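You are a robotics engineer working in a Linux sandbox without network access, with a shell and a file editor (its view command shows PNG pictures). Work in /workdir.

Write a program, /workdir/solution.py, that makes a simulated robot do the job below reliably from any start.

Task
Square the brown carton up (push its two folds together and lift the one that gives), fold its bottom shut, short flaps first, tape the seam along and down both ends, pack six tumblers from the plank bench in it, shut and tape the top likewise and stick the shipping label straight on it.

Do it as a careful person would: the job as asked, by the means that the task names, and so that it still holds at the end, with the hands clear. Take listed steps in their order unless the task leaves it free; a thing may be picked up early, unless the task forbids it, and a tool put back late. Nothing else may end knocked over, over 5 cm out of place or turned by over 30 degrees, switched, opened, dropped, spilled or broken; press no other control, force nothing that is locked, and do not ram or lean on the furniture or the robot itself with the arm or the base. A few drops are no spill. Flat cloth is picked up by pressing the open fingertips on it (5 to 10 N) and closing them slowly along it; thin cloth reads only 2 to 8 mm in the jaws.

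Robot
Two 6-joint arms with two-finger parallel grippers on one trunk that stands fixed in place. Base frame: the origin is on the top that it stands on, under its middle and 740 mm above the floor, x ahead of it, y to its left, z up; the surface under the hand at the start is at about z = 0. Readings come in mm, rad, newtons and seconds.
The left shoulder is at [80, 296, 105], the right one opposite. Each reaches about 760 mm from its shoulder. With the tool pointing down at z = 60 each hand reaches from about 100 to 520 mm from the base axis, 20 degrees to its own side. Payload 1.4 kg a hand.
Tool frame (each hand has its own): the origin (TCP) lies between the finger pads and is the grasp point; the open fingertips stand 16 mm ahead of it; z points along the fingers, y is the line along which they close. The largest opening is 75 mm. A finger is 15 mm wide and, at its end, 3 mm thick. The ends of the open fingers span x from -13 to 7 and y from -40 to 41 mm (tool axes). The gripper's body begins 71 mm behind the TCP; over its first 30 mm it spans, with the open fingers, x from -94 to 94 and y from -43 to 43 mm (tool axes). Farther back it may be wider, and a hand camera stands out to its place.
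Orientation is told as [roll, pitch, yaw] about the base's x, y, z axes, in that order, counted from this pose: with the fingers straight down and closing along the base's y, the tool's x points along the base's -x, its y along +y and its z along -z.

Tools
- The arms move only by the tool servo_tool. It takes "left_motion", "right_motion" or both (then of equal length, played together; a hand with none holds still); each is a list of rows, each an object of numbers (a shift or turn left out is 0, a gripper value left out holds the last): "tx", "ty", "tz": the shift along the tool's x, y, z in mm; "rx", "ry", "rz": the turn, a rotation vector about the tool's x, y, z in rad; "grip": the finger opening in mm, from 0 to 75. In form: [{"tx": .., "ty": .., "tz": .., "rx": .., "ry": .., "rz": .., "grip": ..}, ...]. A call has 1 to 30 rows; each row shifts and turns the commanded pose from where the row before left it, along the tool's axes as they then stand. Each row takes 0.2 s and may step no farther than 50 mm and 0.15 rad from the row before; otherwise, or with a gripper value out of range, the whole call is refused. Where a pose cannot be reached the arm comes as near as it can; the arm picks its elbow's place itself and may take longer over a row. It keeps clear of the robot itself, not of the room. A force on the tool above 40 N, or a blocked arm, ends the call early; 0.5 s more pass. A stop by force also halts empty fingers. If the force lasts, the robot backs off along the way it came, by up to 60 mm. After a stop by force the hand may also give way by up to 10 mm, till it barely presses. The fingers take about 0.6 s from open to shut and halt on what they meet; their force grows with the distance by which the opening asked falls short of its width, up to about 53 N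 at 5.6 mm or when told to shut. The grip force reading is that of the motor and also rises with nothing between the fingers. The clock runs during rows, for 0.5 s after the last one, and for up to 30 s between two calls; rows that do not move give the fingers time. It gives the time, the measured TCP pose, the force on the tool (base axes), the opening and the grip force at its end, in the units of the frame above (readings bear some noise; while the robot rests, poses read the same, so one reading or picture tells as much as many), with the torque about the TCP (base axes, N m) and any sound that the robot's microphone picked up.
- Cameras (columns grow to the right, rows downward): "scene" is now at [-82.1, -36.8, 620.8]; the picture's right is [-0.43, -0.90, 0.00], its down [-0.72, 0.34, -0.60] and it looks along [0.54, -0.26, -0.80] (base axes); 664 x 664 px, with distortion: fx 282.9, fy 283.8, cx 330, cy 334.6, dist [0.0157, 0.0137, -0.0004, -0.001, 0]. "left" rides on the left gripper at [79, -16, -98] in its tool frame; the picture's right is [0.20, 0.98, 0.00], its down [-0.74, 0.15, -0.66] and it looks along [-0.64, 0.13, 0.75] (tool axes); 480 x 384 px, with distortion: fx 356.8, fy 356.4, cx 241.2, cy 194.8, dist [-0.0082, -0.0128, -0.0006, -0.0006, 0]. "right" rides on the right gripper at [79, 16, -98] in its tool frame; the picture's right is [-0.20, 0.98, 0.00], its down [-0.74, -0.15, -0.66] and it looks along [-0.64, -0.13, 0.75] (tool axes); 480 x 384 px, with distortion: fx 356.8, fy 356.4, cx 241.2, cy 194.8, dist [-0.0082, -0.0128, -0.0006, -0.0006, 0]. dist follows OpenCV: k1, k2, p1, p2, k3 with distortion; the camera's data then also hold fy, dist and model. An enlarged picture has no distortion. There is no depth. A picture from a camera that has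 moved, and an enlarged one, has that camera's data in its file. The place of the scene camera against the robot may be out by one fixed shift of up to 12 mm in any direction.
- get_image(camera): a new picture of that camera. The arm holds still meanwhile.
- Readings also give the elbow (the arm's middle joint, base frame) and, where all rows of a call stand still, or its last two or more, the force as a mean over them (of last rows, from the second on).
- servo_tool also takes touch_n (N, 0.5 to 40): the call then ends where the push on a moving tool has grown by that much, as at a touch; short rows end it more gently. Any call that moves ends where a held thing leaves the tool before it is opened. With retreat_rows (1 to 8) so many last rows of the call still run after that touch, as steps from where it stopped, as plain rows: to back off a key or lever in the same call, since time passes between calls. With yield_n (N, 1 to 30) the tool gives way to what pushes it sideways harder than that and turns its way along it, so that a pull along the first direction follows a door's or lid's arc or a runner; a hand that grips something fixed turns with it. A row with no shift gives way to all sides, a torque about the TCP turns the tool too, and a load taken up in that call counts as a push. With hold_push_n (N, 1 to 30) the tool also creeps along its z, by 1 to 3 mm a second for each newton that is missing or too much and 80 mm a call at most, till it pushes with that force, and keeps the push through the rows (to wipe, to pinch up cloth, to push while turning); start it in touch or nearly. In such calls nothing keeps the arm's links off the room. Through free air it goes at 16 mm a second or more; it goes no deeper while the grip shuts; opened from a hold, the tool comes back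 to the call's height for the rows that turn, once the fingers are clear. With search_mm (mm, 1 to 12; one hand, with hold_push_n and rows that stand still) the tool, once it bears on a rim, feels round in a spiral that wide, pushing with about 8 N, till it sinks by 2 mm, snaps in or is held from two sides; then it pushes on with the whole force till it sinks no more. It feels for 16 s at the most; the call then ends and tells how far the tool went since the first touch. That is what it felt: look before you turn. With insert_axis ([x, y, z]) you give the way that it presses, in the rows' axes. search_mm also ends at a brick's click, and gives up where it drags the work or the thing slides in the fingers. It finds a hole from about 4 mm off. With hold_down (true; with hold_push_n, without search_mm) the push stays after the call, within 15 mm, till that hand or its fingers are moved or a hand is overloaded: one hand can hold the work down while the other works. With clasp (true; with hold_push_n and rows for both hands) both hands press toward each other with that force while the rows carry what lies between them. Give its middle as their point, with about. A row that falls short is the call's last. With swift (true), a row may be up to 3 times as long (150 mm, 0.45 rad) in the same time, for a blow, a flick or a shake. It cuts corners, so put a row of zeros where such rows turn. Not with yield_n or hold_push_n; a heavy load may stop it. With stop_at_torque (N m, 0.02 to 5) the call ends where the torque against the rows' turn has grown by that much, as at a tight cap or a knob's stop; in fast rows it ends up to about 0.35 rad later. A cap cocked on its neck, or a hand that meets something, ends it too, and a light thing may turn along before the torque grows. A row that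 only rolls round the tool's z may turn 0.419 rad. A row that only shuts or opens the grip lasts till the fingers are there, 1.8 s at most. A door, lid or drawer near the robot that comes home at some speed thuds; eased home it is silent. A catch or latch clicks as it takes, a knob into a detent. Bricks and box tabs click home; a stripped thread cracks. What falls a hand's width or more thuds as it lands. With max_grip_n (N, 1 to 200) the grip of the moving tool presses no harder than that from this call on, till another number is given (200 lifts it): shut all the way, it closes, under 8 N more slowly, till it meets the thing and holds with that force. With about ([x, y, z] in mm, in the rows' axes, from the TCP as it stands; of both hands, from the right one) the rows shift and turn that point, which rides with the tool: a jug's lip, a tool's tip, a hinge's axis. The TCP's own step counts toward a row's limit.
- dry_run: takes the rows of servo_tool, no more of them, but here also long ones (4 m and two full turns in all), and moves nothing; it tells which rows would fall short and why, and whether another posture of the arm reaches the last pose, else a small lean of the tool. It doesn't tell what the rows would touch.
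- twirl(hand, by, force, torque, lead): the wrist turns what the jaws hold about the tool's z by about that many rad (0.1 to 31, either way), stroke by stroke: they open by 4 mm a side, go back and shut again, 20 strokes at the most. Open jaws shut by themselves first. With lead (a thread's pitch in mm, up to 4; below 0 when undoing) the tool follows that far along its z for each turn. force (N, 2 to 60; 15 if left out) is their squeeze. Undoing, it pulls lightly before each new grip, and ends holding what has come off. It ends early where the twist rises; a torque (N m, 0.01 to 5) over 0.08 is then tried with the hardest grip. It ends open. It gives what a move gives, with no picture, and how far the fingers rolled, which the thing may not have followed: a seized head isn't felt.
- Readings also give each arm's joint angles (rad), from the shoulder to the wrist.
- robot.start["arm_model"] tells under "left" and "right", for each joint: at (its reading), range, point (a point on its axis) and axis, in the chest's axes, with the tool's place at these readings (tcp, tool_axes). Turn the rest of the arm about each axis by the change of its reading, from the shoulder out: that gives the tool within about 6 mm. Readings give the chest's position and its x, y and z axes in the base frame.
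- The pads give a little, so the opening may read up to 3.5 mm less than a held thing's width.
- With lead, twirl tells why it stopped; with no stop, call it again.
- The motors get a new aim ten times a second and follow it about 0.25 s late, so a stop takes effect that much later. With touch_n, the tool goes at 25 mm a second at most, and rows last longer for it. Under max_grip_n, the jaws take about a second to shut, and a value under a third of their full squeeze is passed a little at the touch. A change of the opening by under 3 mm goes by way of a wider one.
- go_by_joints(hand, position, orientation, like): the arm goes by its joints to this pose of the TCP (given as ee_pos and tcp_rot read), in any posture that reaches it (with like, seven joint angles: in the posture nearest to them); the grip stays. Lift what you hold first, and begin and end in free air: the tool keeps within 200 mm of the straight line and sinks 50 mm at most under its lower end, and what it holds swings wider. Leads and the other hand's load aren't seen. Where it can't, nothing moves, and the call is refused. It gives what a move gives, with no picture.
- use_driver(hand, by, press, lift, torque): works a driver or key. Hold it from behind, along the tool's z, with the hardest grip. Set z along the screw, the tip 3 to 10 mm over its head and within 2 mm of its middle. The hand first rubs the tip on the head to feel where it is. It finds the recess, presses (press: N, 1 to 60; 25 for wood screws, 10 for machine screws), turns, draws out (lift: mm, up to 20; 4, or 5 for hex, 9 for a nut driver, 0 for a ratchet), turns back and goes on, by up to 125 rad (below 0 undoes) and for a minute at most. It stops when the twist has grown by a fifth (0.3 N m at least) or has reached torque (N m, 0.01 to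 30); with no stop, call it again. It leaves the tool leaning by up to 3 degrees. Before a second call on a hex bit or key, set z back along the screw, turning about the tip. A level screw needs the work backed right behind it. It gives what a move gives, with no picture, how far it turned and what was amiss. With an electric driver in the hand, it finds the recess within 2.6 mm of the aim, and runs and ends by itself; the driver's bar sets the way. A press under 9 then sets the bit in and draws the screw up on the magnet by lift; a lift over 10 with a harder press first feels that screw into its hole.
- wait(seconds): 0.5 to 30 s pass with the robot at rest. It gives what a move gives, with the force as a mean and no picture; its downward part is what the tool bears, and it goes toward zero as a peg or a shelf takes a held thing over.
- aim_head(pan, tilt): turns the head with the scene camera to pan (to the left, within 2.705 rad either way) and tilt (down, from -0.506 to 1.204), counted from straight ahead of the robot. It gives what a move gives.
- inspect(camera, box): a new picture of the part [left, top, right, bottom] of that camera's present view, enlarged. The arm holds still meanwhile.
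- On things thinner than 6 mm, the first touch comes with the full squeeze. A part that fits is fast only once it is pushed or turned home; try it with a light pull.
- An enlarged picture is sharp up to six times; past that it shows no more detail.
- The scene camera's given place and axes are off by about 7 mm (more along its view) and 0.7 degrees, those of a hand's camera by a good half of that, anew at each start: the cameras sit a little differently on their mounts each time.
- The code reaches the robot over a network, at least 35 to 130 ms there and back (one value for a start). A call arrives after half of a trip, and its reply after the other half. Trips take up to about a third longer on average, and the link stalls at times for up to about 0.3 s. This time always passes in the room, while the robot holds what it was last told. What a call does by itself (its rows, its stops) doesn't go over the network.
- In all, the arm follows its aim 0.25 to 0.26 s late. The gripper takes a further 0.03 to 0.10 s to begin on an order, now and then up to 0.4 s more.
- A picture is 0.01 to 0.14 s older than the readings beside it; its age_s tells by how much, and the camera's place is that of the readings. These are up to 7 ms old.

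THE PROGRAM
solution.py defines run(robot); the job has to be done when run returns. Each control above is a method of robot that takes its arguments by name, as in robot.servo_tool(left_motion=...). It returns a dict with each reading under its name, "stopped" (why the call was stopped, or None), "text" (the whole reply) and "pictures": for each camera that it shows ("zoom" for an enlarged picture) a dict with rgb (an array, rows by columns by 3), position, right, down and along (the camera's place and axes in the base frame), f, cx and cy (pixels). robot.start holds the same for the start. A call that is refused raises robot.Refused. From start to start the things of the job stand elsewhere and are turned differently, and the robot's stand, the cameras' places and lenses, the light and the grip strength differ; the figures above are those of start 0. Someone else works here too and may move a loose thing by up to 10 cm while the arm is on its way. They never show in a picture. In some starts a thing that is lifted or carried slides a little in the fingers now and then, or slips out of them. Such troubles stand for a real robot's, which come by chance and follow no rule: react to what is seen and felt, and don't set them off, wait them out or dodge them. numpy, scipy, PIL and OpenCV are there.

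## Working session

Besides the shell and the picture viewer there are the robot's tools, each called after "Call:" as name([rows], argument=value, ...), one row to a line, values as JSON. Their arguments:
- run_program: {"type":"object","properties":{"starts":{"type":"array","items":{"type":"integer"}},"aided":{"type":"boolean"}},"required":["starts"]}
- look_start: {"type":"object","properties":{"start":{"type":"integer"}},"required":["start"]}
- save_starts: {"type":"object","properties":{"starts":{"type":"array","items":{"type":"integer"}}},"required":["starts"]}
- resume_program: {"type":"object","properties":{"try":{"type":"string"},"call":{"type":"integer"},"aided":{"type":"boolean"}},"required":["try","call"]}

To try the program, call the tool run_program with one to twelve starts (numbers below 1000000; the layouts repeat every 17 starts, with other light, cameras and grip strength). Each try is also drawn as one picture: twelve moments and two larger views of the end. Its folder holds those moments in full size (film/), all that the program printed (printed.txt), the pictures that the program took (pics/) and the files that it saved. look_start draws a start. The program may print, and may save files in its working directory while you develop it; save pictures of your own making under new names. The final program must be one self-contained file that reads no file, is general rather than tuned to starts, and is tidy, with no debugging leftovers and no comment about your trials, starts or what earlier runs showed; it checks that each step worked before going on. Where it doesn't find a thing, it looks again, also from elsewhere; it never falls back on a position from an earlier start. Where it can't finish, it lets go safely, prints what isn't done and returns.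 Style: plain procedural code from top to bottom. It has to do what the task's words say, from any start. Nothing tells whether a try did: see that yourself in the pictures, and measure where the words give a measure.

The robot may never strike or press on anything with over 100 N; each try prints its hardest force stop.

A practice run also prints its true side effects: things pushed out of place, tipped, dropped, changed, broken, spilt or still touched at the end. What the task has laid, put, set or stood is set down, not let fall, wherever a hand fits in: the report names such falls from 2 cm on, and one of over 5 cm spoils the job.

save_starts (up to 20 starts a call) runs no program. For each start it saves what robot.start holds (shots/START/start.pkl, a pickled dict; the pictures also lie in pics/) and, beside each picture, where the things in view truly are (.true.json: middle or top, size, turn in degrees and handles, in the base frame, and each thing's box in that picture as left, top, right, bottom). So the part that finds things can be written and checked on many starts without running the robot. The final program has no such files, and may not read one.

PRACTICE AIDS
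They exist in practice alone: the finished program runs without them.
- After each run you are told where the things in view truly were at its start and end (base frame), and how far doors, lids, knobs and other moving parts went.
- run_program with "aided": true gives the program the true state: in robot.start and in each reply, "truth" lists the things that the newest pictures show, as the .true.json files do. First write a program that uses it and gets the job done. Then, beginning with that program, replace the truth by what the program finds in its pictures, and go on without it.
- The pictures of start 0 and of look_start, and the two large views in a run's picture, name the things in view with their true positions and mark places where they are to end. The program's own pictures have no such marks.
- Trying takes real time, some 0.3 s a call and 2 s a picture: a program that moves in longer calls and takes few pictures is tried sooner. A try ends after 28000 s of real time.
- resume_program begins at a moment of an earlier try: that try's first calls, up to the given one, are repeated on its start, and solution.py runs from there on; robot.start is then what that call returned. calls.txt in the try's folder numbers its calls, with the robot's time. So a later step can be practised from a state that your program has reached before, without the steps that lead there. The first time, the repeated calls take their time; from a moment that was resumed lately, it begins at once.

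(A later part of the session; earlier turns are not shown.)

```bash
cd /workdir && cat src/j_flaps.py src/k_tape.py
```

```text
# ---------------------------------------------------------------- flaps

def fold_flap_pair(frame, half, hinge, leans, yaw, opening, furthest):
    """Both hands at once fold the two upper flaps that stand half from the middle along the frame's y, and hold them
    for a while. The fingers' lean from upright goes from the first value to the second as the flaps come level."""
    def at(hand, angle, push=0.0, off=0.0):
        inward, a = -SIDE[hand] * Y, np.radians(angle)
        along, normal = np.cos(a) * Z + np.sin(a) * inward, np.cos(a) * inward - np.sin(a) * Z
        R = leaning((yaw - np.pi / 2) * SIDE[hand], np.radians(np.interp(angle, (0, 90), leans)))
        tip = hinge * Z - half * inward + 53 * along - (2 + off) * normal
        return pushing(hand, frame @ fingers_at(tip, R), push * frame[:3, :3] @ normal)

    def go(*stations):
        move(step=10, **{h: [at(h, *station) for station in stations] for h in SIDE})
        print('   fold', stations[-1], *(tip_in(frame, h).round() for h in SIDE))  # DEV

    travel({h: opening for h in SIDE}, **{h: raised(h, at(h, 0, 0, 25), 40) for h in SIDE})
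    confirm_carton()
    go((0, 0, 20), (0, 0, 5), (15, 1.5), (30, 3), (45, 4))
    go(*((angle, 4) for angle in np.linspace(60, furthest, 6)), (furthest, 7))
    pause(4)
    go(*((angle,) for angle in np.linspace(furthest - 15, furthest - 75, 5)))
    move(**{h: raised(h, shifted(aim(h), 35 * SIDE[h] * frame[:3, 1]), 40) for h in SIDE})
    park('left', 'right')


def at_top_end(hand, carton, inward, z):
    """The fingertips at the hand's own end of the upright carton, measured from that short flap's hinge."""
    if hand == 'left':
        return carton @ fingers_at((102 - inward, 33, 91 + z), leaning(-np.pi / 2, 0.35))
    return carton @ fingers_at((inward - 102, 12, 91 + z), leaning(1.05, 0.9) @ rz(-1.0))


def crease_top_short_flaps(hands):
    """Each of these hands in turn folds its flap down onto the tumblers, while the other backs the carton's far end."""
    carton = STATE['carton']
    travel({h: 0 for h in SIDE}, **{h: raised(h, at_top_end(h, carton, -22, 46), 50) for h in SIDE})
    confirm_carton()
    move(step=15, **{h: at_top_end(h, carton, -22, 46) for h in SIDE})
    for hand in hands:
        stop, inward = OTHER[hand], -SIDE[hand] * carton[:3, 0]
        move(step=15, **{stop: at_top_end(stop, carton, -20, -12)})
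        steer(stop, at_top_end(stop, carton, -3, -12), -1.5 * inward)
        lead = 0 * Z
        for depth, z in ((12, 48), (24, 48), (42, 40)):
            lead = steer(hand, at_top_end(hand, carton, depth, z), 4 * inward, lead)
            carton = carton @ pose((tip_in(carton, stop)[0] - 106 * SIDE[stop], 0, 0))
        steer(hand, at_top_end(hand, carton, 48, 15), inward - 3 * Z)
        bear_down(hand, at_top_end(hand, carton, 42, -14), 6)
        move(step=15, **{stop: [at_top_end(stop, carton, -20, -12), at_top_end(stop, carton, -22, 46)]})
        pause(6)
        snap()  # DEV
        move(step=15, **{hand: [at_top_end(hand, carton, 40, 46), at_top_end(hand, carton, -22, 46)]})
    return carton


def hold_top_short_flaps():
    """Leaves one open finger of the left hand on each short flap."""
    carton = STATE['carton']

    def holder(x, z):
        return at_top_end('left', carton, 102 - x, z)

    move(grips={'left': 75}, left=holder(20, 55), right=at_top_end('right', carton, 38, 46))
    steer('right', at_top_end('right', carton, 38, -8), -3 * Z, within=3, rounds=3)
    lead = steer('left', holder(15, 8), -2 * Z, within=3)
    snap()  # DEV
    lead = steer('left', holder(0, -3), -2 * Z, lead, within=2, rounds=4)
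    move(step=15, right=[at_top_end('right', carton, 34, 15), at_top_end('right', carton, -22, 46)])
    lead = steer('left', holder(0, -4), -4 * Z, lead, within=2.5)
    move(left=shifted(pushing('left', holder(0, -4), -4 * Z - 2.5 * carton[:3, 1]), lead))
    snap()  # DEV


def long_flap_poses(hand, carton, other):
    """Poses for the closed fingers on a long flap: beside it, along its fold, and off it again."""
    spots = ((-25, 90), (-25, 60), (-10, 60), (18, 56), (38, 46), (43, 20), (42, 2), (35, 40), (10, 75))
    side = SIDE[hand]
    turns = (rz(yaw * side) @ leaning(-side * np.pi / 2, lean) @ rz(-side * roll)
             for lean in (1.05, 0.85, 1.2) for yaw in (0.4, 0, 0.7) for roll in (1.5, 1.0, 0))
    margin, poses = roomiest(hand, ([carton @ fingers_at((0, side * (72 - inward), 95 + z), R) for inward, z in spots[:5]]
                                    for R in turns), ignore=['carton'], other=other)
    print('long flap', hand, margin)  # DEV
    return [fingers_at(apply(carton, (0, side * (72 - inward), 95 + z)), poses[0][:3, :3]) for inward, z in spots]


def fold_top_long_flaps():
    """The right long flap takes the short ones over from the left hand, which then folds the other."""
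    carton, poses = STATE['carton'], {}
    for hand in ('right', 'left'):
        inward = -SIDE[hand] * carton[:3, 1]
        way = poses[hand] = long_flap_poses(hand, carton, arm_at(OTHER[hand]))
        travel({hand: 0}, **{hand: way[0]})
        move(step=15, **{hand: way[1:3]})
        lead = steer(hand, way[3], 4.5 * inward - 2 * Z)
        snap()  # DEV
        steer(hand, way[4], 3 * inward - 3 * Z, lead)
        snap()  # DEV
        if hand == 'right':
            move(step=15, left=[shifted(where('left'), 25 * Z), raised('left', shifted(where('left'), 12 * inward), 125)])
            snap()  # DEV
        steer(hand, way[5], inward - 4 * Z)
        bear_down(hand, way[6], 10)
        snap()  # DEV
    pause(6)
    move(step=15, **{h: poses[h][7:] for h in SIDE})
    snap()  # DEV


# ---------------------------------------------------------------- taping

PALM, PALM_PUSH = vec(7, 0, 10), 13.0
GUN_GRIP = pose((25, 0, -2), np.diag([1.0, -1, -1]) @ ry(0.17))
GUN_OUTLINE = np.vstack([ring_of(radius, centre + z * Z, count) for z in (-26, 26)
                         for centre, radius, count in ((ROLL, ROLL_RADIUS, 10), (ROLLER, 12, 4), (vec(219, -9, 0), 3, 1))]
                        + [(u, 0, z) for u in (-64, 0) for z in (-16, 16)])
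GUN_PARTS, GUN_OPENING, GUN_WEIGHT, GUN_BALANCE = ('gun', 'handle'), 48, 3.6, vec(105, 10, 0)


def gun_grasp_room(gun):
    grasp = gun @ GUN_GRIP
    return roomiest('right', [[grasp, raised('right', grasp, 100)]], GUN_OPENING, GUN_PARTS)[0]


def confirm_gun():
    """Finds the gun's handle in the right hand's camera, close to where it was."""
    gun = STATE['gun']
    seen, _ = fit_gun(view := look('right'), gun)
    values, inside = sample(view, apply(seen, level_grid(-50, 45, -5, 5, 4, 14)), red_parts(view).astype(np.float32))
    red = values[inside].mean() if inside.any() else 0
    offset = apply(inverse(gun) @ seen, GUN_GRIP[:3, 3]) - GUN_GRIP[:3, 3]
    print('confirm gun', round(red, 2), offset.round(1), np.degrees(apart(seen, gun)[1]).round(1))  # DEV
    if red < 0.5 or np.linalg.norm(offset) > 14 or apart(seen, gun)[1] > 0.1:
        raise Trouble('the tape gun has been moved')
    return shifted(gun, gun[:3, :3] @ offset)


def gun_dragged(gun, spot, shift):
    """Where the gun ends when one spot of it is taken along by that shift: it swings till its friction trails."""
    friction = GUN_BALANCE + 17 * X * (shift @ rz(bearing(gun[:3, 3]))[:, 0] < 0)
    for _ in range(10):
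        swung = 1.4e-4 * np.cross(gun[:3, :3] @ (spot - friction), shift / 10)[2]
        gun = shifted(gun @ pose(spot, rz(swung)) @ pose(-spot), shift / 10)
    return gun


def tip_drag(spots):
    """Poses for the shut fingertips on these spots, as steep as the reach allows: their pads grip only when steep."""
    way = []
    for spot in spots:
        poses = (fingers_at(spot, leaning(bearing(spot), tilt), DRAG_TIP) for tilt in np.arange(0.3, 0.76, 0.05))
        way.append(next((T for T in poses if reach_margin('right', T) > 0.07 and true_joints('right', T)[2] > 0.7), None))
        if way[-1] is None:
            return None
    return [raised('right', way[0], 50), *way, raised('right', way[-1], 50)], 0, DRAG_TIP


def edge_drag(spots):
    """Poses for the hand on its side, which reaches farther: the upper finger's pad on these spots near the edge of the
    gun's roll, the lower finger before the roll."""
    point = vec(1.5, 25, 16)
    way = [fingers_at(spot, leaning(bearing(spot), 0.92) @ rz(np.pi / 2), point) for spot in spots]
    if all(reach_margin('right', T) > 0.025 for T in way):
        return [shifted(way[0], rz(bearing(spots[0])) @ (-22, 0, 25)), *way, shifted(way[-1], rz(bearing(spots[-1])) @ (-25, 0, 30))], 50, point
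    return None


def slide_gun(way, opening, point):
    """Presses a point of the hand on the gun and takes it along, in one go that begins and ends with a light touch."""
    travel({'right': opening}, right=way[0])
    move(step=10, right=[between(way[1], way[0], 0.3), pushing('right', way[1], -3 * Z, point)])
    level = np.clip(apply(where('right'), point)[2] - apply(way[1], point)[2], -10, 10) * Z
    stretch = [shifted(T, level) for T in way[1:-1] + way[-2:-1]]
    pull = BENCH_FRICTION * (8 + GUN_WEIGHT) * unit(apply(stretch[-1], point) - apply(stretch[0], point))
    forces = [-8 * Z] + [pull - 8 * Z] * len(stretch) + [-3 * Z]
    move(step=30, right=[pushing('right', T, force, point) for T, force in zip([stretch[0], *stretch, stretch[-1]], forces)])
    print('   slid', level[2].round(), (apply(where('right'), point) - apply(stretch[-1], point)).round())  # DEV
    move(step=15, right=[between(way[-2], way[-1], 0.25), way[-1]])


def drag_gun(goal):
    """Slides the gun a stretch toward the goal, pressing on that spot of its roll which lets it swing the right way.
    Tells whether there was a way to get it closer."""
    def miss(T):
        return np.linalg.norm(apply(T, GUN_BALANCE) - apply(goal, GUN_BALANCE)) + 150 * apart(T, goal)[1]

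    gun, options = STATE['gun'], []
    outward = rz(bearing(apply(gun, ROLL)) - yaw_of(gun))
    holds = [(tip_drag, off, (np.linalg.norm(off - 6 * X) / 15) ** 4) for off in patch(-30, 30, -30, 30, 6) if off @ off < 900]
    holds += [(edge_drag, vec(-inside, side, 0), inside + abs(side) / 2) for inside in (26, 31, 36, 41) for side in range(-20, 16, 5)]
    for length, (poses, off, risk) in itertools.product((160, 130, 100, 70, 40), holds):
        spot = ROLL + outward @ off + 26 * Z
        shift = apply(goal, spot) - apply(gun, spot)
        shift *= min(1, length / np.linalg.norm(shift))
        end = gun_dragged(gun, spot, shift)
        if miss(end) < miss(gun) - 12 and (poses is tip_drag or length <= 130):
            options.append((miss(end) + risk, poses, np.linspace(apply(gun, spot), apply(end, spot), 2 + int(np.linalg.norm(shift) / 25)), end))
    boxes = [box for name, box in STATE['solids'].items() if name not in GUN_PARTS]
    for _, poses, spots, end in sorted(options, key=lambda option: option[0]):
        plan = poses(spots)
        if (plan and roomiest('right', [plan[0]], plan[1], GUN_PARTS)[0] > 2
                and sweep_room(frames_along([gun, end], 60), GUN_OUTLINE, boxes) > 10):
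            print('drag gun', poses.__name__, (outward.T @ (apply(inverse(gun), spots[0]) - ROLL)).round(), (spots[-1] - spots[0]).round(), end[:2, 3].round(), np.degrees(yaw_of(end)).round())  # DEV
            slide_gun(*plan)
            note_gun(end)
            see_gun()
            return True
    return False


def gun_berth():
    """The nearest place where the hand can grip the gun from above, and to which it has a free way."""
    def on_bench(T):
        grid, free = STATE['wood']
        return apart(T, STATE['homes']['gun'])[0] < 45 or free.ravel()[np.linalg.norm(grid - apply(T, 60 * X), axis=2).argmin()] > 60

    gun = STATE['gun']
    if gun_grasp_room(gun) > 17:
        return gun
    boxes = [box for name, box in STATE['solids'].items() if name not in GUN_PARTS] + WORK_ZONE
    goals = (shifted(gun, shift) @ place(0, 0, turn) for turn in (0, -15, 15, -30, 30) for shift in patch(-480, 60, -150, 480, 30))
    goals = sorted((T for T in goals if 165 < base_distance('right', T[:3, 3]) < 410), key=lambda T: np.dot(apart(T, gun), (1, 150)))
    return next((T for T in goals if on_bench(T) and sweep_room(frames_along([gun, T], 60), GUN_OUTLINE, boxes) > 20
                 and gun_grasp_room(T) > 22), gun)


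def gun_lane():
    """The part of the bench that the gun will be slid over, once the carton and the tumblers are gone from it."""
    solids = STATE['solids']
    STATE['solids'] = {name: box for name, box in solids.items() if name != 'carton' and name not in STATE['tumblers']}
    berth = gun_berth()
    STATE['solids'] = solids
    return [solid(T, (-64, 250), (-50, 100), (0, 100)) for T in frames_along([STATE['gun'], berth], 60) if berth is not STATE['gun']]


def draw_gun_near():
    """Slides the gun over the bench till the hand can grip it from above."""
    for _ in range(8):
        berth = gun_berth()
        print('gun goal', berth[:2, 3], np.degrees(yaw_of(berth)))  # DEV
        if berth is STATE['gun'] or not drag_gun(berth):
            break
    if gun_grasp_room(STATE['gun']) < 3:
        raise Trouble('the tape gun cannot be brought within reach')


def note_gun_grip(grip):
    STATE['gun grip'] = grip
    STATE['held']['right'] = apply(inverse(grip), GUN_OUTLINE)
    STATE['load']['right'] = (GUN_WEIGHT, apply(inverse(grip), GUN_BALANCE))


def take_gun():
    see_gun()
    draw_gun_near()
    travel({'right': GUN_OPENING}, right=raised('right', STATE['gun'] @ GUN_GRIP, 80))
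    gun = confirm_gun()
    grasp = gun @ GUN_GRIP
    move(step=15, right=shifted(grasp, 30 * Z))
    steer('right', grasp, within=2.5)
    if not 17 < set_grip('right', 0, max_grip_n=200) < 27:
        set_grip('right', GUN_OPENING)
        raise Trouble('the fingers have missed the tape gun')
    held = inverse(gun) @ where('right')
    STATE['holding']['right'] = ('gun', gun, None)
    note_gun_grip(pose((held[0, 3], 0, held[2, 3]), np.diag([1.0, -1, -1]) @ ry(np.arcsin(held[0, 2]))))
    for part in GUN_PARTS:
        del STATE['solids'][part]
    move(step=15, right=[shifted(grasp, 30 * Z), raised('right', grasp, 100)])


def put_gun_down():
    gun = STATE['holding']['right'][1]
    spot = gun @ STATE['gun grip']
    travel(right=raised('right', spot, 100))
    move(step=15, right=shifted(spot, 25 * Z))
    lead = steer('right', shifted(spot, 10 * Z), within=3)
    move(step=5, right=shifted(spot, lead - 4 * Z))
    STATE['load']['right'] = (0, None)
    move(step=5, right=shifted(spot, lead))
    let_go('right', GUN_OPENING)
    note_gun(gun)
    move(step=20, right=[shifted(spot, 30 * Z), raised('right', spot, 80)])


def tape_end_in(view, gun):
    """How far along and across the gun the tape round its roller lies from where it should, and how surely."""
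    sight = apply(inverse(gun), view['T'][:3, 3]) - ROLLER
    rim = ROLLER + 12 * unit(np.cross(Z, sight)) * np.sign(-sight[1])
    grid = level_grid(-60, 45, -70, 70, 0.5) @ rx(np.pi / 2).T
    shares = cv2.morphologyEx(tape_shares(view, apply(gun, rim + grid)), cv2.MORPH_CLOSE, np.ones((25, 1)))
    tape = np.zeros((121, 129), np.float32)
    tape[36:], tape[60:, 16:-16], tape[36:60, 16:-16] = -1, 1, -1
    scores = cv2.filter2D(shares - 0.5, -1, tape / np.abs(tape).sum())
    return grid[scores > scores.max() - 0.005].mean(0), scores.max()


def true_up_gun():
    """Sees how the gun has slid and swung in the fingers, and allows for it."""
    grip = STATE['gun grip']
    gun = where('right') @ inverse(grip)
    (along, _, sideways), score = tape_end_in(look_at(corners(gun, (170, 290), (-44,), (-70, 70))), gun)
    print('gun along, sideways', along.round(1), sideways.round(1), score.round(2))  # DEV
    if score < 0.25 or abs(along) > 30:
        raise Trouble('the tape gun is not in the hand as it should be')
    note_gun_grip(pose(grip[:3, 3] - along * X, ry(sideways / 190) @ grip[:3, :3]))


def gun_pose(carton, along, z, slope):
    """The gun with its roller that far along the seam toward the robot, its handle raised by slope (degrees)."""
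    c, s = np.cos(np.radians(slope)), np.sin(np.radians(slope))
    return carton @ fingers_at((-along, 0, z), np.array([[c, s, 0], [0, 0, -1], [-s, c, 0]]), ROLLER) @ STATE['gun grip']


def palm_spot(top, spots, opening):
    """The roomiest of these (x, y, lean, yaw) for laying the left hand's fingers on the carton, straight edges down."""
    ways = ([STATE['carton'] @ on_wall(vec(x, y, top + 4), rz(yaw) @ -Y, 0 * Z, lean)] for x, y, lean, yaw in spots)
    margin, way = roomiest('left', ways, opening, ['carton'], extra=lambda T: pushing_room('left', T, -PALM_PUSH * Z, opening))
    print('palm', margin)  # DEV
    return way[0]


def tape_seam(shut, depth):
    """The left hand holds the flaps shut; the gun rolls up the far end, along the seam and down the near end, that deep
    on both. Tells whether it laid one unbroken strip and cut it off."""
    top, forward, sideways = shut['height'] + 47.5, STATE['carton'][:3, 0], STATE['carton'][:3, 1]
    offset = np.zeros(3)

    def roller():
        return apply(inverse(STATE['gun grip']), ROLLER)

    def reached():
        return tip_in(STATE['carton'], 'right', roller()) - top * Z

    def roll(*stations):
        """Each station: along, height over the top, slope, and the pushes toward the robot and down."""
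        carton = STATE['carton'] @ pose(offset)
        move(step=7, turn=0.06, right=[pushing('right', gun_pose(carton, along, top + z, slope), -onward * forward - down * Z, roller())
                                       for along, z, slope, onward, down in stations])
        offset[1] = np.clip(offset[1] - 0.6 * reached()[1], -15, 15)
        print('   roll', stations[-1], reached().round(), offset.round(), STATE['reading'].get('heard') or '')  # DEV
        return str(STATE['reading'].get('heard'))

    def roll_on_top(along, slope):
        heard = roll((along, 12, slope, 1, 5.3))
        if along + reached()[0] > 22:
            raise Trouble('the roller is caught')
        offset[0] = np.clip(offset[0] - 0.5 * (along + reached()[0]), -12, 12)
        offset[2] = np.clip(reached()[2] - 12, -12, 12)
        return heard

    def press(T, down, z=0, back=0):
        return pushing('left', shifted(T, z * Z + back * sideways), -down * Z, PALM if T is across else TIP)

    across = palm_spot(top, [(-44, -22, 0.1 if top > 130 else 0.17, -0.4)], 50)
    travel({'left': 50}, left=shifted(across, 75 * Z))
    confirm_carton()
    move(step=10, left=[press(across, 1, z=45), press(across, 1, z=22, back=7), press(across, 1, z=10, back=9),
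                        press(across, 4, back=9), press(across, 7, back=9)])
    lean_on('left', 2 * forward - PALM_PUSH * Z, PALM)
    view, bare = carton_view(STATE['carton'], shut, 20), shut | {'taped': False}
    carton, support, skew = fit_skewed(view, bare, fit_carton(view, bare, STATE['carton'], 16, 0.08)[0])
    DEV_CARTON(carton, [support, skew])  # DEV
    if support < 0.55:
        raise Trouble('the flaps do not lie shut under the hand')
    note_carton(carton, STATE['shape'], skew)
    STATE['solids']['carton'] = solid(carton, (-105, 105), (-75, 75), (0, top))
    beside = palm_spot(top, [(10, 55, lean, yaw) for yaw in (-0.5, -0.7, -0.3) for lean in (0.5, 0.65)], 10)
    travel(right=gun_pose(carton, -130, top + 40, 88))
    true_up_gun()
    for push in (5.5, 7.5, None):
        if push is None:
            roll((-130, 40, 88, 0, 0))
            raise Trouble('the tape does not take on the far end')
        roll((-130, -depth, 88, 0, 0))
        heard = roll((-116, -depth, 88, 0, 0), (-116, -depth, 88, 1.5, -0.5), (-116, -depth, 88, 3, -1), (-116, -depth, 88, push, -1))
        heard += roll((-116, -25, 88, push, -0.5))
        middle = roll((-116, -4, 88, push, -0.5))
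        if 'rip' in heard + middle:
            break
        roll((-130, -4, 88, 0, 0))
    middle += roll((-116, -4, 88, 1.5, 0))
    offset[0] = np.clip(reached()[0] - 114, -6, 6)
    middle += roll((-116, 8, 88, 1.5, -1))
    for hop in (20, 28, 36):
        middle += roll((-112, hop, 88, 0.5, -1), (-94, hop, 88, 0, 0))
        if reached()[0] < 102:
            break
    middle += roll((-94, 12, 88, 0.5, 3)) + roll_on_top(-88, 88) + roll_on_top(-48, 88)
    snap()  # DEV
    move(step=12, left=[press(across, 2, back=9), press(across, 0, z=20)])
    move(step=12, grips={'left': 10}, left=[press(beside, 0, z=25), press(beside, 4), press(beside, 7)])
    lean_on('left', -PALM_PUSH * Z)
    for station in ((-10, 70), (35, 55), (70, 42), (92, 35)):
        middle += roll_on_top(*station)
    middle += roll((102, 12, 30, 1, 4.5), (112, 12, 30, 1, 1), (128, 8, 30, 0, 0))
    offset[[0, 2]] = 0, offset[2] / 2
    middle += roll((128, -15, 30, 0, 0))
    lean_on('left', -2 * forward - PALM_PUSH * Z)
    middle += roll((116, -15, 30, -3, 0.5), (116, -15, 30, -6, 0.7), (116, -27, 30, -6, 0.7))
    roll((116, -depth, 30, -6, 0.7))
    snap()  # DEV
    down = reached()[2] < 14 - depth
    cut = any('snap' in roll((116, -depth, slope, -4, 0)) for slope in (42, 52, 62))
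    roll((135, -depth, 50, 0, 0), (145, 30, 55, 0, 0))
    move(step=15, left=[press(beside, 2), press(beside, 0, z=60)])
    return down and cut and 'rip' in middle and 'snap' not in middle


def tape_shows():
    """Whether the last picture of the carton shows tape all along the seam and down the near end."""
    top = STATE['shape']['height'] + 48
    lines = ([(x, y, top) for x in range(-96, 97, 6) for y in (-12, 12)], [(-104, y, top - z) for z in range(6, 33, 4) for y in (-12, 12)])
    shares = [tape_shares(STATE['carton view'], apply(STATE['carton'], [line])).mean() for line in lines]
    print('tape shows', shares)  # DEV
    return shares[0] > 0.9 and shares[1] > 0.8
```

```bash
cd /workdir && cat src/l_label.py src/z_job.py; cat dev.py
```

```text
# ---------------------------------------------------------------- the label

LABEL_SITES = [place(240, -60, 30), place(200, 40, 10), place(200, -40, -20), place(230, 40, 35), place(260, -100, 30),
               place(200, 40, -25), place(180, 100, 0), place(220, -120, 0), place(200, -120, 35)]
LABEL_OUTLINE = np.array([(x, y, z) for x, z in ((50, -18), (0, -5)) for y in (-38, 38)], float)


def pinch(azimuth, lean, up, back=0):
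    """The fingers above and below the label's free end, in the label's frame."""
    return fingers_at(vec(-35, -20 * np.sin(azimuth), 0) - back * rz(azimuth) @ X, wedge(azimuth, np.pi / 2 - lean, up))


def laying_poses(spot, azimuth, up, pitch):
    """The label hangs steeply, touches down with its far end and is bent down along the spot."""
    x, z = 50 - 85 * np.cos(pitch + 0.08), 85 * np.sin(pitch + 0.08)
    return [spot @ pose((along, 0, height), ry(pitch)) @ pose(35 * X) @ pinch(azimuth, 0, up)
            for along, height in ((x, z + 40), (x, z + 10), (x, z - 2), (x - 10, z - 14), (x - 24, z - 32), (-28, 22))]


def dab_poses(hand, spot, alongs, other=None):
    """The roomiest way to press the fingertips on the label at these places along it: above each, then on it."""
    turns = (leaning(-SIDE[hand] * azimuth, tilt) @ rz(roll)
             for tilt in (0.3, 0.5, 0.7) for azimuth in (0.9, 1.25, 0.5, 1.6) for roll in (0, 0.7, -0.7))
    return roomiest(hand, ([fingers_at(apply(spot, (x, 0, z)), R) for x in alongs for z in (35, 0)] for R in turns),
                    36, ['carton'], other, ample=12)


def label_plan():
    """The best way to pick the label and to lay it along the seam on one half of the carton, with the carton where it
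    stands or at another site: its margin, the site, the hand, the poses for both and for the helping hand, the spot."""
    label, here, best = STATE['label'], STATE['carton'], (-np.inf,)
    for site in [here] + LABEL_SITES:
        note_carton(here, TOP_TAPED)
        limit = 14 if site is here else min(14, carton_clasp(site)[0] + 8, sweep_room(
            frames_along([here, site], 50), pieces_of(loop(rectangle(-104, 104, -74, 74, 73)))[:, 0],
            [box for name, box in STATE['solids'].items() if name != 'carton']))
        note_carton(site, TOP_TAPED)
        for hand, azimuth, up in itertools.product(('right', 'left'), np.radians([0, 25, -25, 50, -50, 75, -75]), (1, -1)):
            if best[0] >= limit:
                break
            ways = ([shifted(label @ pinch(azimuth, lean, up, 35), 50 * Z), label @ pinch(azimuth, lean, up, 35),
                     label @ pinch(azimuth, lean, up), shifted(label @ pinch(azimuth, lean, up), 75 * Z)] for lean in (0.4, 0.5, 0.3))
            picking, pick = roomiest(hand, ways, 30, ['label', 'feeder'], ample=limit)
            for side, turn, pitch in itertools.product((-1, 1), (0, 180), (1.0, 1.15)):
                if picking <= best[0]:
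                    break
                spot = site @ place(0, 26 * side, turn) @ pose(97 * Z)
                laying, lay = roomiest(hand, [laying_poses(spot, azimuth, up, pitch)], 0, ample=picking)
                if laying > best[0]:
                    helping, help_poses = dab_poses(OTHER[hand], spot, [32], arm_at(hand, lay[-1], 0))
                    if min(laying, helping + 2) > best[0]:
                        best = (min(laying, helping + 2), site, hand, pick, lay, help_poses, spot, azimuth, up)
        if best[0] >= 11:
            break
    note_carton(here, TOP_TAPED)
    print('label plan', round(best[0]), best[1][:2, 3], round(np.degrees(yaw_of(best[1]))), best[2], np.degrees(best[7]), best[8])  # DEV
    return best


def confirm_label():
    """With the hands beside it, makes sure that the label still lies where it did, from the head or else from a hand."""
    label = STATE['label']
    if not (label_shows(look_at(corners(label, (-90, 90), (-80, 80), (0,))), label) or any(label_shows(look(h), label) for h in SIDE)):
        raise Trouble('the label has been moved')


def lay_label(hand, pick, lay, help_poses, azimuth, up):
    """Pinches the label off the feeder and lays it; the other hand pins it while the fingers slide off."""
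    helper = OTHER[hand]
    park(helper)
    travel({hand: 30}, **{hand: pick[0]})
    confirm_label()
    lead = steer(hand, pick[1], within=2, step=15)
    steer(hand, pick[2], lead=lead, within=2)
    set_grip(hand, 0, max_grip_n=200)
    STATE['holding'][hand] = ('label', None, None)
    STATE['held'][hand] = apply(inverse(pinch(azimuth, 0, up)), LABEL_OUTLINE)
    move(step=6, **{hand: pick[3]})
    snap([STATE['label'][:3, 3] + s * vec(100, 100, 50) for s in (1, -1)])  # DEV
    STATE['labelled'] = True
    del STATE['solids']['label']
    travel(**{hand: lay[0]})
    lead = 0 * Z
    for T in lay[1:]:
        lead = steer(hand, T, lead=lead, within=2, step=6)
    STATE['held'][hand] = np.zeros((0, 3))
    travel({helper: 36}, **{helper: help_poses[0]})
    dab(helper, help_poses[1], 8)
    snap()  # DEV
    let_go(hand, 16)
    move(step=6, **{hand: aim(hand) @ pose(-50 * Z)})
    move(step=15, **{helper: help_poses[0], hand: raised(hand, aim(hand), 20)})
    park('left', 'right')


def dab(hand, T, push):
    """Presses straight down at T, without a sideways slide."""
    lead = steer(hand, shifted(T, 14 * Z), within=2, axes=(1, 1, 0))
    move(step=6, **{hand: shifted(pushing(hand, T, -push * Z), lead)})


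def smooth_label(spot):
    """Presses the label on from its middle to its ends."""
    plans = [(*dab_poses(h, spot, (0, 36, -20, -38)), h) for h in SIDE]
    _, poses, hand = max(plans, key=lambda plan: plan[0])
    travel({hand: 36}, **{hand: poses[0]})
    for above, T in zip(poses[::2], poses[1::2]):
        move(step=20, **{hand: above})
        dab(hand, T, 8)
        move(step=12, **{hand: above})
    park(hand)


# ---------------------------------------------------------------- the job, step by step
# Each step starts from what it sees, so that it can be taken up again after a mishap.

def make_room():
    """Moves the tumblers and, if it must be, the label feeder out of the way of the carton and the hands."""
    gather_tumblers()
    label, berth = STATE['label'], feeder_berth()
    zones = WORK_ZONE + gun_lane()
    if berth is not label:
        zones += [solid(T, (-50, 110), (-190, 190), (-75, 100)) for T in frames_along([label, berth], 40)]
    note_label(berth)
    zones += [solid(T, (-180, 180), (-125, 125), (0, 100)) for T in flat_route()]
    note_label(label)
    clear_tumblers(zones)
    if berth is not label:
        slide_feeder(berth, confirm_label)
        see_label()
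    gather_tumblers()
    clear_tumblers(zones)


def fetch_carton():
    for _ in range(4):
        distance, angle = apart(STATE['carton'], SQUARING_SITE)
        if distance < 14 and angle < 0.09:
            return
        spots = [(x, y, 13) for y in (0, 30, -30) for x in (-60, 0, -100, 60)]
        margin, way = drag_poses(flat_route(), spots)
        print('drag', round(distance), round(np.degrees(angle)), 'margin', margin)  # DEV
        if margin < 0:
            break
        drag(way)
        note_carton(SQUARING_SITE, FLAT)
        park('right')
        see_carton()
    raise Trouble('the flat carton cannot be brought between the arms')


def square_up():
    if STATE['shape'] is FLAT:
        fetch_carton()
        flat = STATE['carton']
        square_carton()
        note_carton(flat @ place(-70, 0, 0), TUBE)
        park('right')
        if see_carton((STATE['carton'], TUBE), (flat, FLAT)) is FLAT:
            raise Trouble('the carton has not opened')


def tip_over(before, after, site, turn, half):
    """Rolls the carton from one shape into the next, unless it has that already."""
    if STATE['shape'] is before:
        bring_carton(site, 14)
        start = STATE['carton']
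        goal = pose(site[:3, 3], start[:3, :3])
        roll_over(start @ place(0, 0, turn), half, goal)
        if see_carton((goal, after), (start, before)) is before:
            raise Trouble('the carton has not turned over')


def stand_bottom_up():
    tip_over(TUBE, STANDING, STANDING_SITE, 90, 104)


def fold_bottom_short_flaps():
    bring_carton(STANDING_SITE, 14)
    fold_flap_pair(STATE['carton'] @ place(0, 0, 90), 102, 158, (52, 30), 0, 20, 138)
    see_carton((STATE['carton'], HALF_FOLDED), (STATE['carton'], STANDING))
    if min(see_flaps(0, 1)) < 66:
        raise Trouble('a short bottom flap has not stayed down')


def fold_bottom_long_flaps():
    if apart(STATE['carton'], SITE)[1] > 0.6:
        turn_by_flap(SITE)
        see_carton()
    bring_carton(SITE)
    fold_flap_pair(STATE['carton'], 72, 162, (57, 57), 0.45, 0, 90)
    see_carton((STATE['carton'], BOTTOM_FOLDED), (STATE['carton'], HALF_FOLDED))
    if min(see_flaps(2, 3)) < 35:
        raise Trouble('a long bottom flap has not stayed down')


def tape_shut(shut, depth):
    bring_carton(SITE)
    loose = STATE['shape']
    take_gun()
    whole = tape_seam(shut, depth)
    park('left')
    put_gun_down()
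    park('right')
    if see_carton((STATE['carton'], shut), (STATE['carton'], loose)) is not shut or not tape_shows() or not whole:
        raise Trouble('the tape does not run unbroken along the seam and down both ends')


def tape_bottom():
    tape_shut(BOTTOM_TAPED, 52)


def turn_upright():
    tip_over(BOTTOM_TAPED, ON_END, SITE, 0, 74)
    tip_over(ON_END, UPRIGHT, SITE, 0, 74)
    bring_carton(SITE)
    park('left', 'right')


def pack():
    gather_tumblers()
    for _ in range(20):
        if len(STATE['packed']) == 6:
            return
        pack_next()
    raise Trouble('not all tumblers are packed')


def fold_top_short_flaps():
    bring_carton(SITE)
    angles = see_flaps(0, 1)
    carton = crease_top_short_flaps([h for h, angle in zip(('left', 'right'), angles) if angle < 52])
    see_carton((carton, TOP_CREASED), (carton, UPRIGHT))
    if min(see_flaps(0, 1)) < 52:
        raise Trouble('a short top flap has not stayed down')


def fold_top():
    travel({h: 0 for h in SIDE}, **{h: at_top_end(h, STATE['carton'], -22, 46) for h in SIDE})
    hold_top_short_flaps()
    fold_top_long_flaps()
    note_carton(STATE['carton'], TOP_FOLDED)
    park('left', 'right')
    see_carton((STATE['carton'], TOP_FOLDED), (STATE['carton'], TOP_CREASED))
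    if min(see_flaps(2, 3)) < 38:
        raise Trouble('a long top flap has not stayed down')


def tape_top():
    tape_shut(TOP_TAPED, 41)


def return_gun():
    """Slides the gun back to where it lay, rather a little short of it than beyond."""
    def back(leeway):
        distance = max(np.linalg.norm(apply(STATE['gun'], p) - apply(home, p)) for p in (0 * X, ROLL))
        print('gun from home', distance, np.degrees(apart(STATE['gun'], home)[1]))  # DEV
        return distance < 35 * leeway and apart(STATE['gun'], home)[1] < 0.35 * leeway

    home = STATE['homes']['gun']
    see_gun()
    for _ in range(7):
        if back(1) or not drag_gun(shifted(home, -15 * rz(bearing(home[:3, 3]))[:, 0])):
            break
    if not back(1.4):
        print('The tape gun lies a little short of its old place.')


def stick_label():
    if 'labelled' not in STATE:
        see_label()
        for _ in range(3):
            margin, site, hand, pick, lay, help_poses, spot, azimuth, up = label_plan()
            if site is STATE['carton']:
                break
            bring_carton(site)
        if margin < 0 or site is not STATE['carton']:
            raise Trouble('the hands have no room to bring the label to the carton')
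        STATE['label spot'] = inverse(site) @ spot
        lay_label(hand, pick, lay, help_poses, azimuth, up)
    see_carton()
    label, size = fit_label(STATE['carton view'], STATE['carton'] @ STATE['label spot'])
    if np.abs(size - (100, 76)).max() > 15:
        raise Trouble('the label does not lie on the carton')
    smooth_label(label)
    see_carton()
    label, size = fit_label(STATE['carton view'], label)
    print('label', (inverse(STATE['carton']) @ label)[:2, 3], np.degrees(yaw_of(inverse(STATE['carton']) @ label)), size)  # DEV
    if abs(np.sin(yaw_of(inverse(STATE['carton']) @ label))) > 0.14:
        print('The label is not quite straight.')


def return_feeder():
    label, home = STATE['label'], STATE['homes']['label']
    distance = apart(label, home)[0]
    if distance > 38:
        goal = between(label, home, 1 - 20 / distance)
        outline = apply(goal, FEEDER_OUTLINE[:-4])
        here = STATE['carton']
        for site in [here] + LABEL_SITES:
            note_carton(site, TOP_TAPED)
            if solid_distance(outline, STATE['solids']['carton']).min() > 10 and feeder_clasp(goal)[0] > 5:
                break
        note_carton(here, TOP_TAPED)
        bring_carton(site)
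        slide_feeder(goal, lambda: None)


def withdraw():
    """Sets down what the hands hold and takes them clear."""
    stopped = STATE['reading'].get('stopped')
    for hand in SIDE:
        name, spot, _ = STATE['holding'].get(hand, (None, None, None))
        if name and name != 'label' and (gap(hand) < 10 or 'left the tool' in str(stopped)):
            let_go(hand, 62)
            name, STATE['missed'] = None, True
        if name is None and gap(hand) < 10:
            set_grip(hand, 20)
        STATE['command'][hand] = read_pose(hand)
        STATE['astray'].add(hand)
        if np.abs(true_joints(hand, aim(hand)) - PARKED).max() > 0.2:
            move(step=15, **{hand: max((raised(hand, aim(hand), up) for up in (60, 30, 0)), key=lambda T: reach_margin(hand, T) > 0)})
        realign(hand)
    for hand, (name, spot, _) in list(STATE['holding'].items()):
        if OTHER[hand] not in STATE['holding']:
            park(OTHER[hand])
        if name == 'gun':
            put_gun_down()
        elif name != 'label':
            put_tumbler(hand, spot)
    park('left', 'right')


def look_again():
    """After a mishap: where the carton and the loose things are now."""
    if 'homes' in STATE:
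        if STATE['shape'] is FLAT:
            note_carton(search('carton', flat_carton_in), FLAT)
        else:
            see_carton()
        if 'labelled' not in STATE:
            see_label()


STEPS = [(calibrate, 'calibrating the arms'), (survey, 'finding the things'), (make_room, 'making room'),
         (square_up, 'squaring the carton up'), (stand_bottom_up, 'standing it bottom up'),
         (fold_bottom_short_flaps, 'folding the short bottom flaps'), (fold_bottom_long_flaps, 'folding the long bottom flaps'),
         (tape_bottom, 'taping the bottom'), (turn_upright, 'turning the carton upright'), (pack, 'packing the tumblers'),
         (fold_top_short_flaps, 'folding the short top flaps'), (fold_top, 'folding the long top flaps'),
         (tape_top, 'taping the top'), (return_gun, 'putting the tape gun back'), (stick_label, 'sticking the label on'),
         (return_feeder, 'putting the label feeder back')]


def see_through(step, words):
    """Does a step, and takes it up again a few times where it goes wrong. Tells whether it got done."""
    for tried in range(4):
        try:
            if tried:
                withdraw()
                look_again()
            step()
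            return True
        except (Trouble, STATE['robot'].Refused) as trouble:
            print('While %s: %s' % (words, trouble))
            DEV_TROUBLE(step, tried)  # DEV
    return False


def run(robot):
    begin(robot)
    undone = []
    for k, (step, words) in enumerate(STEPS):
        if not see_through(step, words):
            try:
                withdraw()
            except (Trouble, robot.Refused) as trouble:
                print('The hands are not clear: %s' % trouble)
            undone.append(words)
            if step not in (return_gun, stick_label):
                undone += [words for _, words in STEPS[k + 1:]]
                break
    print('Not done: %s.' % ', '.join(undone) if undone else 'The carton is packed, taped and labelled.')
# ---- development harness (never part of the final program)
import pickle, time, json, os, traceback, builtins, glob
np.set_printoptions(precision=2, suppress=True, linewidth=220)
DEV = {'calls': 0, 't0': time.time(), 'troubles': 0}
SHAPES = {n: globals()[n] for n in 'FLAT TUBE STANDING HALF_FOLDED BOTTOM_FOLDED BOTTOM_TAPED ON_END UPRIGHT TOP_CREASED TOP_FOLDED TOP_TAPED'.split()}
rad = np.radians
def print(*a, **k):
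    with open('log.txt', 'a') as f: builtins.print('[%d]' % DEV['calls'], *a, file=f)
    if a and isinstance(a[0], str) and a[0].startswith(('While', 'Not done', 'The ')): builtins.print('[%d]' % DEV['calls'], *a)
class Counted:
    def __init__(s, robot): s._r = robot; s.start = robot.start; s.Refused = robot.Refused
    def __getattr__(s, name):
        f = getattr(s._r, name)
        def g(**kw):
            DEV['calls'] += 1
            r = f(**kw)
            if name == 'servo_tool':
                with open('log.pkl', 'ab') as o: pickle.dump((DEV['calls'], dict(STATE['command']), {k: v for k, v in r.items() if k != 'pictures'}), o)
                if r.get('heard') and 'rip' not in str(r['heard']): print('   HEARD', r['heard'])
            return r
        return g
def DEV_VIEW(name, view):
    os.makedirs('views', exist_ok=True)
    pickle.dump({k: v for k, v in view.items() if k != 'rgb'} | {'name': name, 'truth': STATE.get('truth'), 'hands': {h: where(h) for h in SIDE}, 'gaps': {h: gap(h) for h in SIDE}, 'carton': STATE.get('carton')}, open('views/%03d.pkl' % DEV['calls'], 'wb'))
    view['call'] = DEV['calls']
    cv2.imwrite('views/%03d.png' % DEV['calls'], view['rgb'][..., ::-1], [cv2.IMWRITE_PNG_COMPRESSION, 1])
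def shape_name(shape): return next((n for n, s in SHAPES.items() if s is shape), None)
def mark(name):
    st = {k: v for k, v in STATE.items() if k not in ('robot', 'shape', 'truth')}
    for k in ('overview', 'carton view'):
        if st.get(k): st[k] = {a: b for a, b in st[k].items() if a not in ('tones', 'card')}
    st['reading'] = {k: v for k, v in st['reading'].items() if k != 'pictures'}
    st['shape name'] = shape_name(STATE.get('shape'))
    pickle.dump((st, DEV['calls']), open('mark_%s.pkl' % name, 'wb'))
    print('MARK', name, 'clock', STATE['reading']['clock'], 'real', round(time.time() - DEV['t0']), 'cpu', round(time.process_time()))
def restore(run, name):
    st, DEV['calls'] = pickle.load(open('/workdir/runs/%s/mark_%s.pkl' % (run, name), 'rb'))
    STATE.update(st)
    if st.get('shape name'): STATE['shape'] = SHAPES[st['shape name']]
def truth(*keys):
    return [t for t in (STATE.get('truth') or []) if any(k in t['name'] for k in keys)]
def angles():
    short = lambda n: ''.join({'back': 'K', 'bottom': 'b', 'top': 't', 'flap': '', 'wall': ''}.get(w, w[0].upper()) for w in n.split()[2:]) or 'C'
    if STATE.get('truth'): print('      ', ' '.join(sorted('%s=%s' % (short(t['name']), round(t['now']) if 'now' in t else (t.get('centre') or t.get('top'), t.get('yaw'), t.get('tilt'))) for t in truth('brown carton'))).replace('.0,', ',').replace(', ', ','))
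def DEV_CARTON(frame, supports):
    print('   carton', frame[:2, 3].round(), round(np.degrees(yaw_of(frame)), 1), np.round(supports, 2)); angles()
class Halt(Exception): pass
def DEV_TROUBLE(step, tried):
    DEV['troubles'] += 1; DEV['grave'] = DEV.get('grave', 0) + ('not where' not in str(__import__('sys').exc_info()[1]))
    print(''.join(traceback.format_exc().split('\n    ')[0:0]), [f.name for f in traceback.extract_tb(__import__('sys').exc_info()[2])][1:])
    mark('trouble%d' % DEV['troubles']); look('scene')
    if 'carton' in STATE: snap()
    if DEV['grave'] >= DEV.get('halt', 99) or DEV['troubles'] > 8: raise Halt()
def snap(points=None):
    if DEV.get('snaps', True):
        v = look_at(corners(STATE['carton'], (-130, 130), (-110, 110), (0, 230)) if points is None else points); angles(); return v
def from_mark(robot, marks):
    """restores the mark that matches the moment resumed; gives its name"""
    def miss(m):
        r = pickle.load(open('/workdir/runs/%s/mark_%s.pkl' % m, 'rb'))[0]['reading']
        return abs(r['clock'] - robot.start['clock']) / 300 + sum(np.abs(np.subtract(r[h + '_joint angles'], robot.start[h + '_joint angles'])).sum() for h in SIDE)
    m = min(marks, key=miss); restore(*m); builtins.print('resumed', m, DEV['calls']); print('resumed', m)
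    return m[1]
def job(first=None, last=None):
    names = [s.__name__ for s, _ in STEPS]
    for step, words in STEPS[names.index(first) + 1 if first else 0:names.index(last) + 1 if last else None]:
        if not see_through(step, words):
            builtins.print('FAILED at', step.__name__); withdraw(); return False
        mark(step.__name__)
    return True
def run(robot):
    begin(Counted(robot))
    try:
        experiment(robot)
    except Halt:
        builtins.print('halted')
    except Exception:
        print(traceback.format_exc()); builtins.print(traceback.format_exc()[-500:])
    mark('end'); builtins.print('calls', DEV['calls'], 'clock', round(STATE['reading']['clock']), 'real', round(time.time() - DEV['t0']))
def replay_state(run, call):
    """the arms' state after a call of an earlier run"""
    with open('/workdir/runs/%s/log.pkl' % run, 'rb') as f:
        while True:
            try: n, cmd, r = pickle.load(f)
            except EOFError: break
            if n > call: break
            STATE['command'] = cmd; STATE['reading'] = r
    DEV['calls'] = call; STATE['astray'] = set()
def felt(h, point=TIP):
    q = ik(h, read_pose(h))[0]; tau = (ik(h, STATE['command'][h])[0] - q) * STIFFNESS
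    w = 1 / np.array([1, 1, 1, .15, .15, .15])
    return np.linalg.lstsq((jacobian(h, q, point)[:3] * 1e-3).T * w[:, None], tau * w, rcond=None)[0]
say = builtins.print
```

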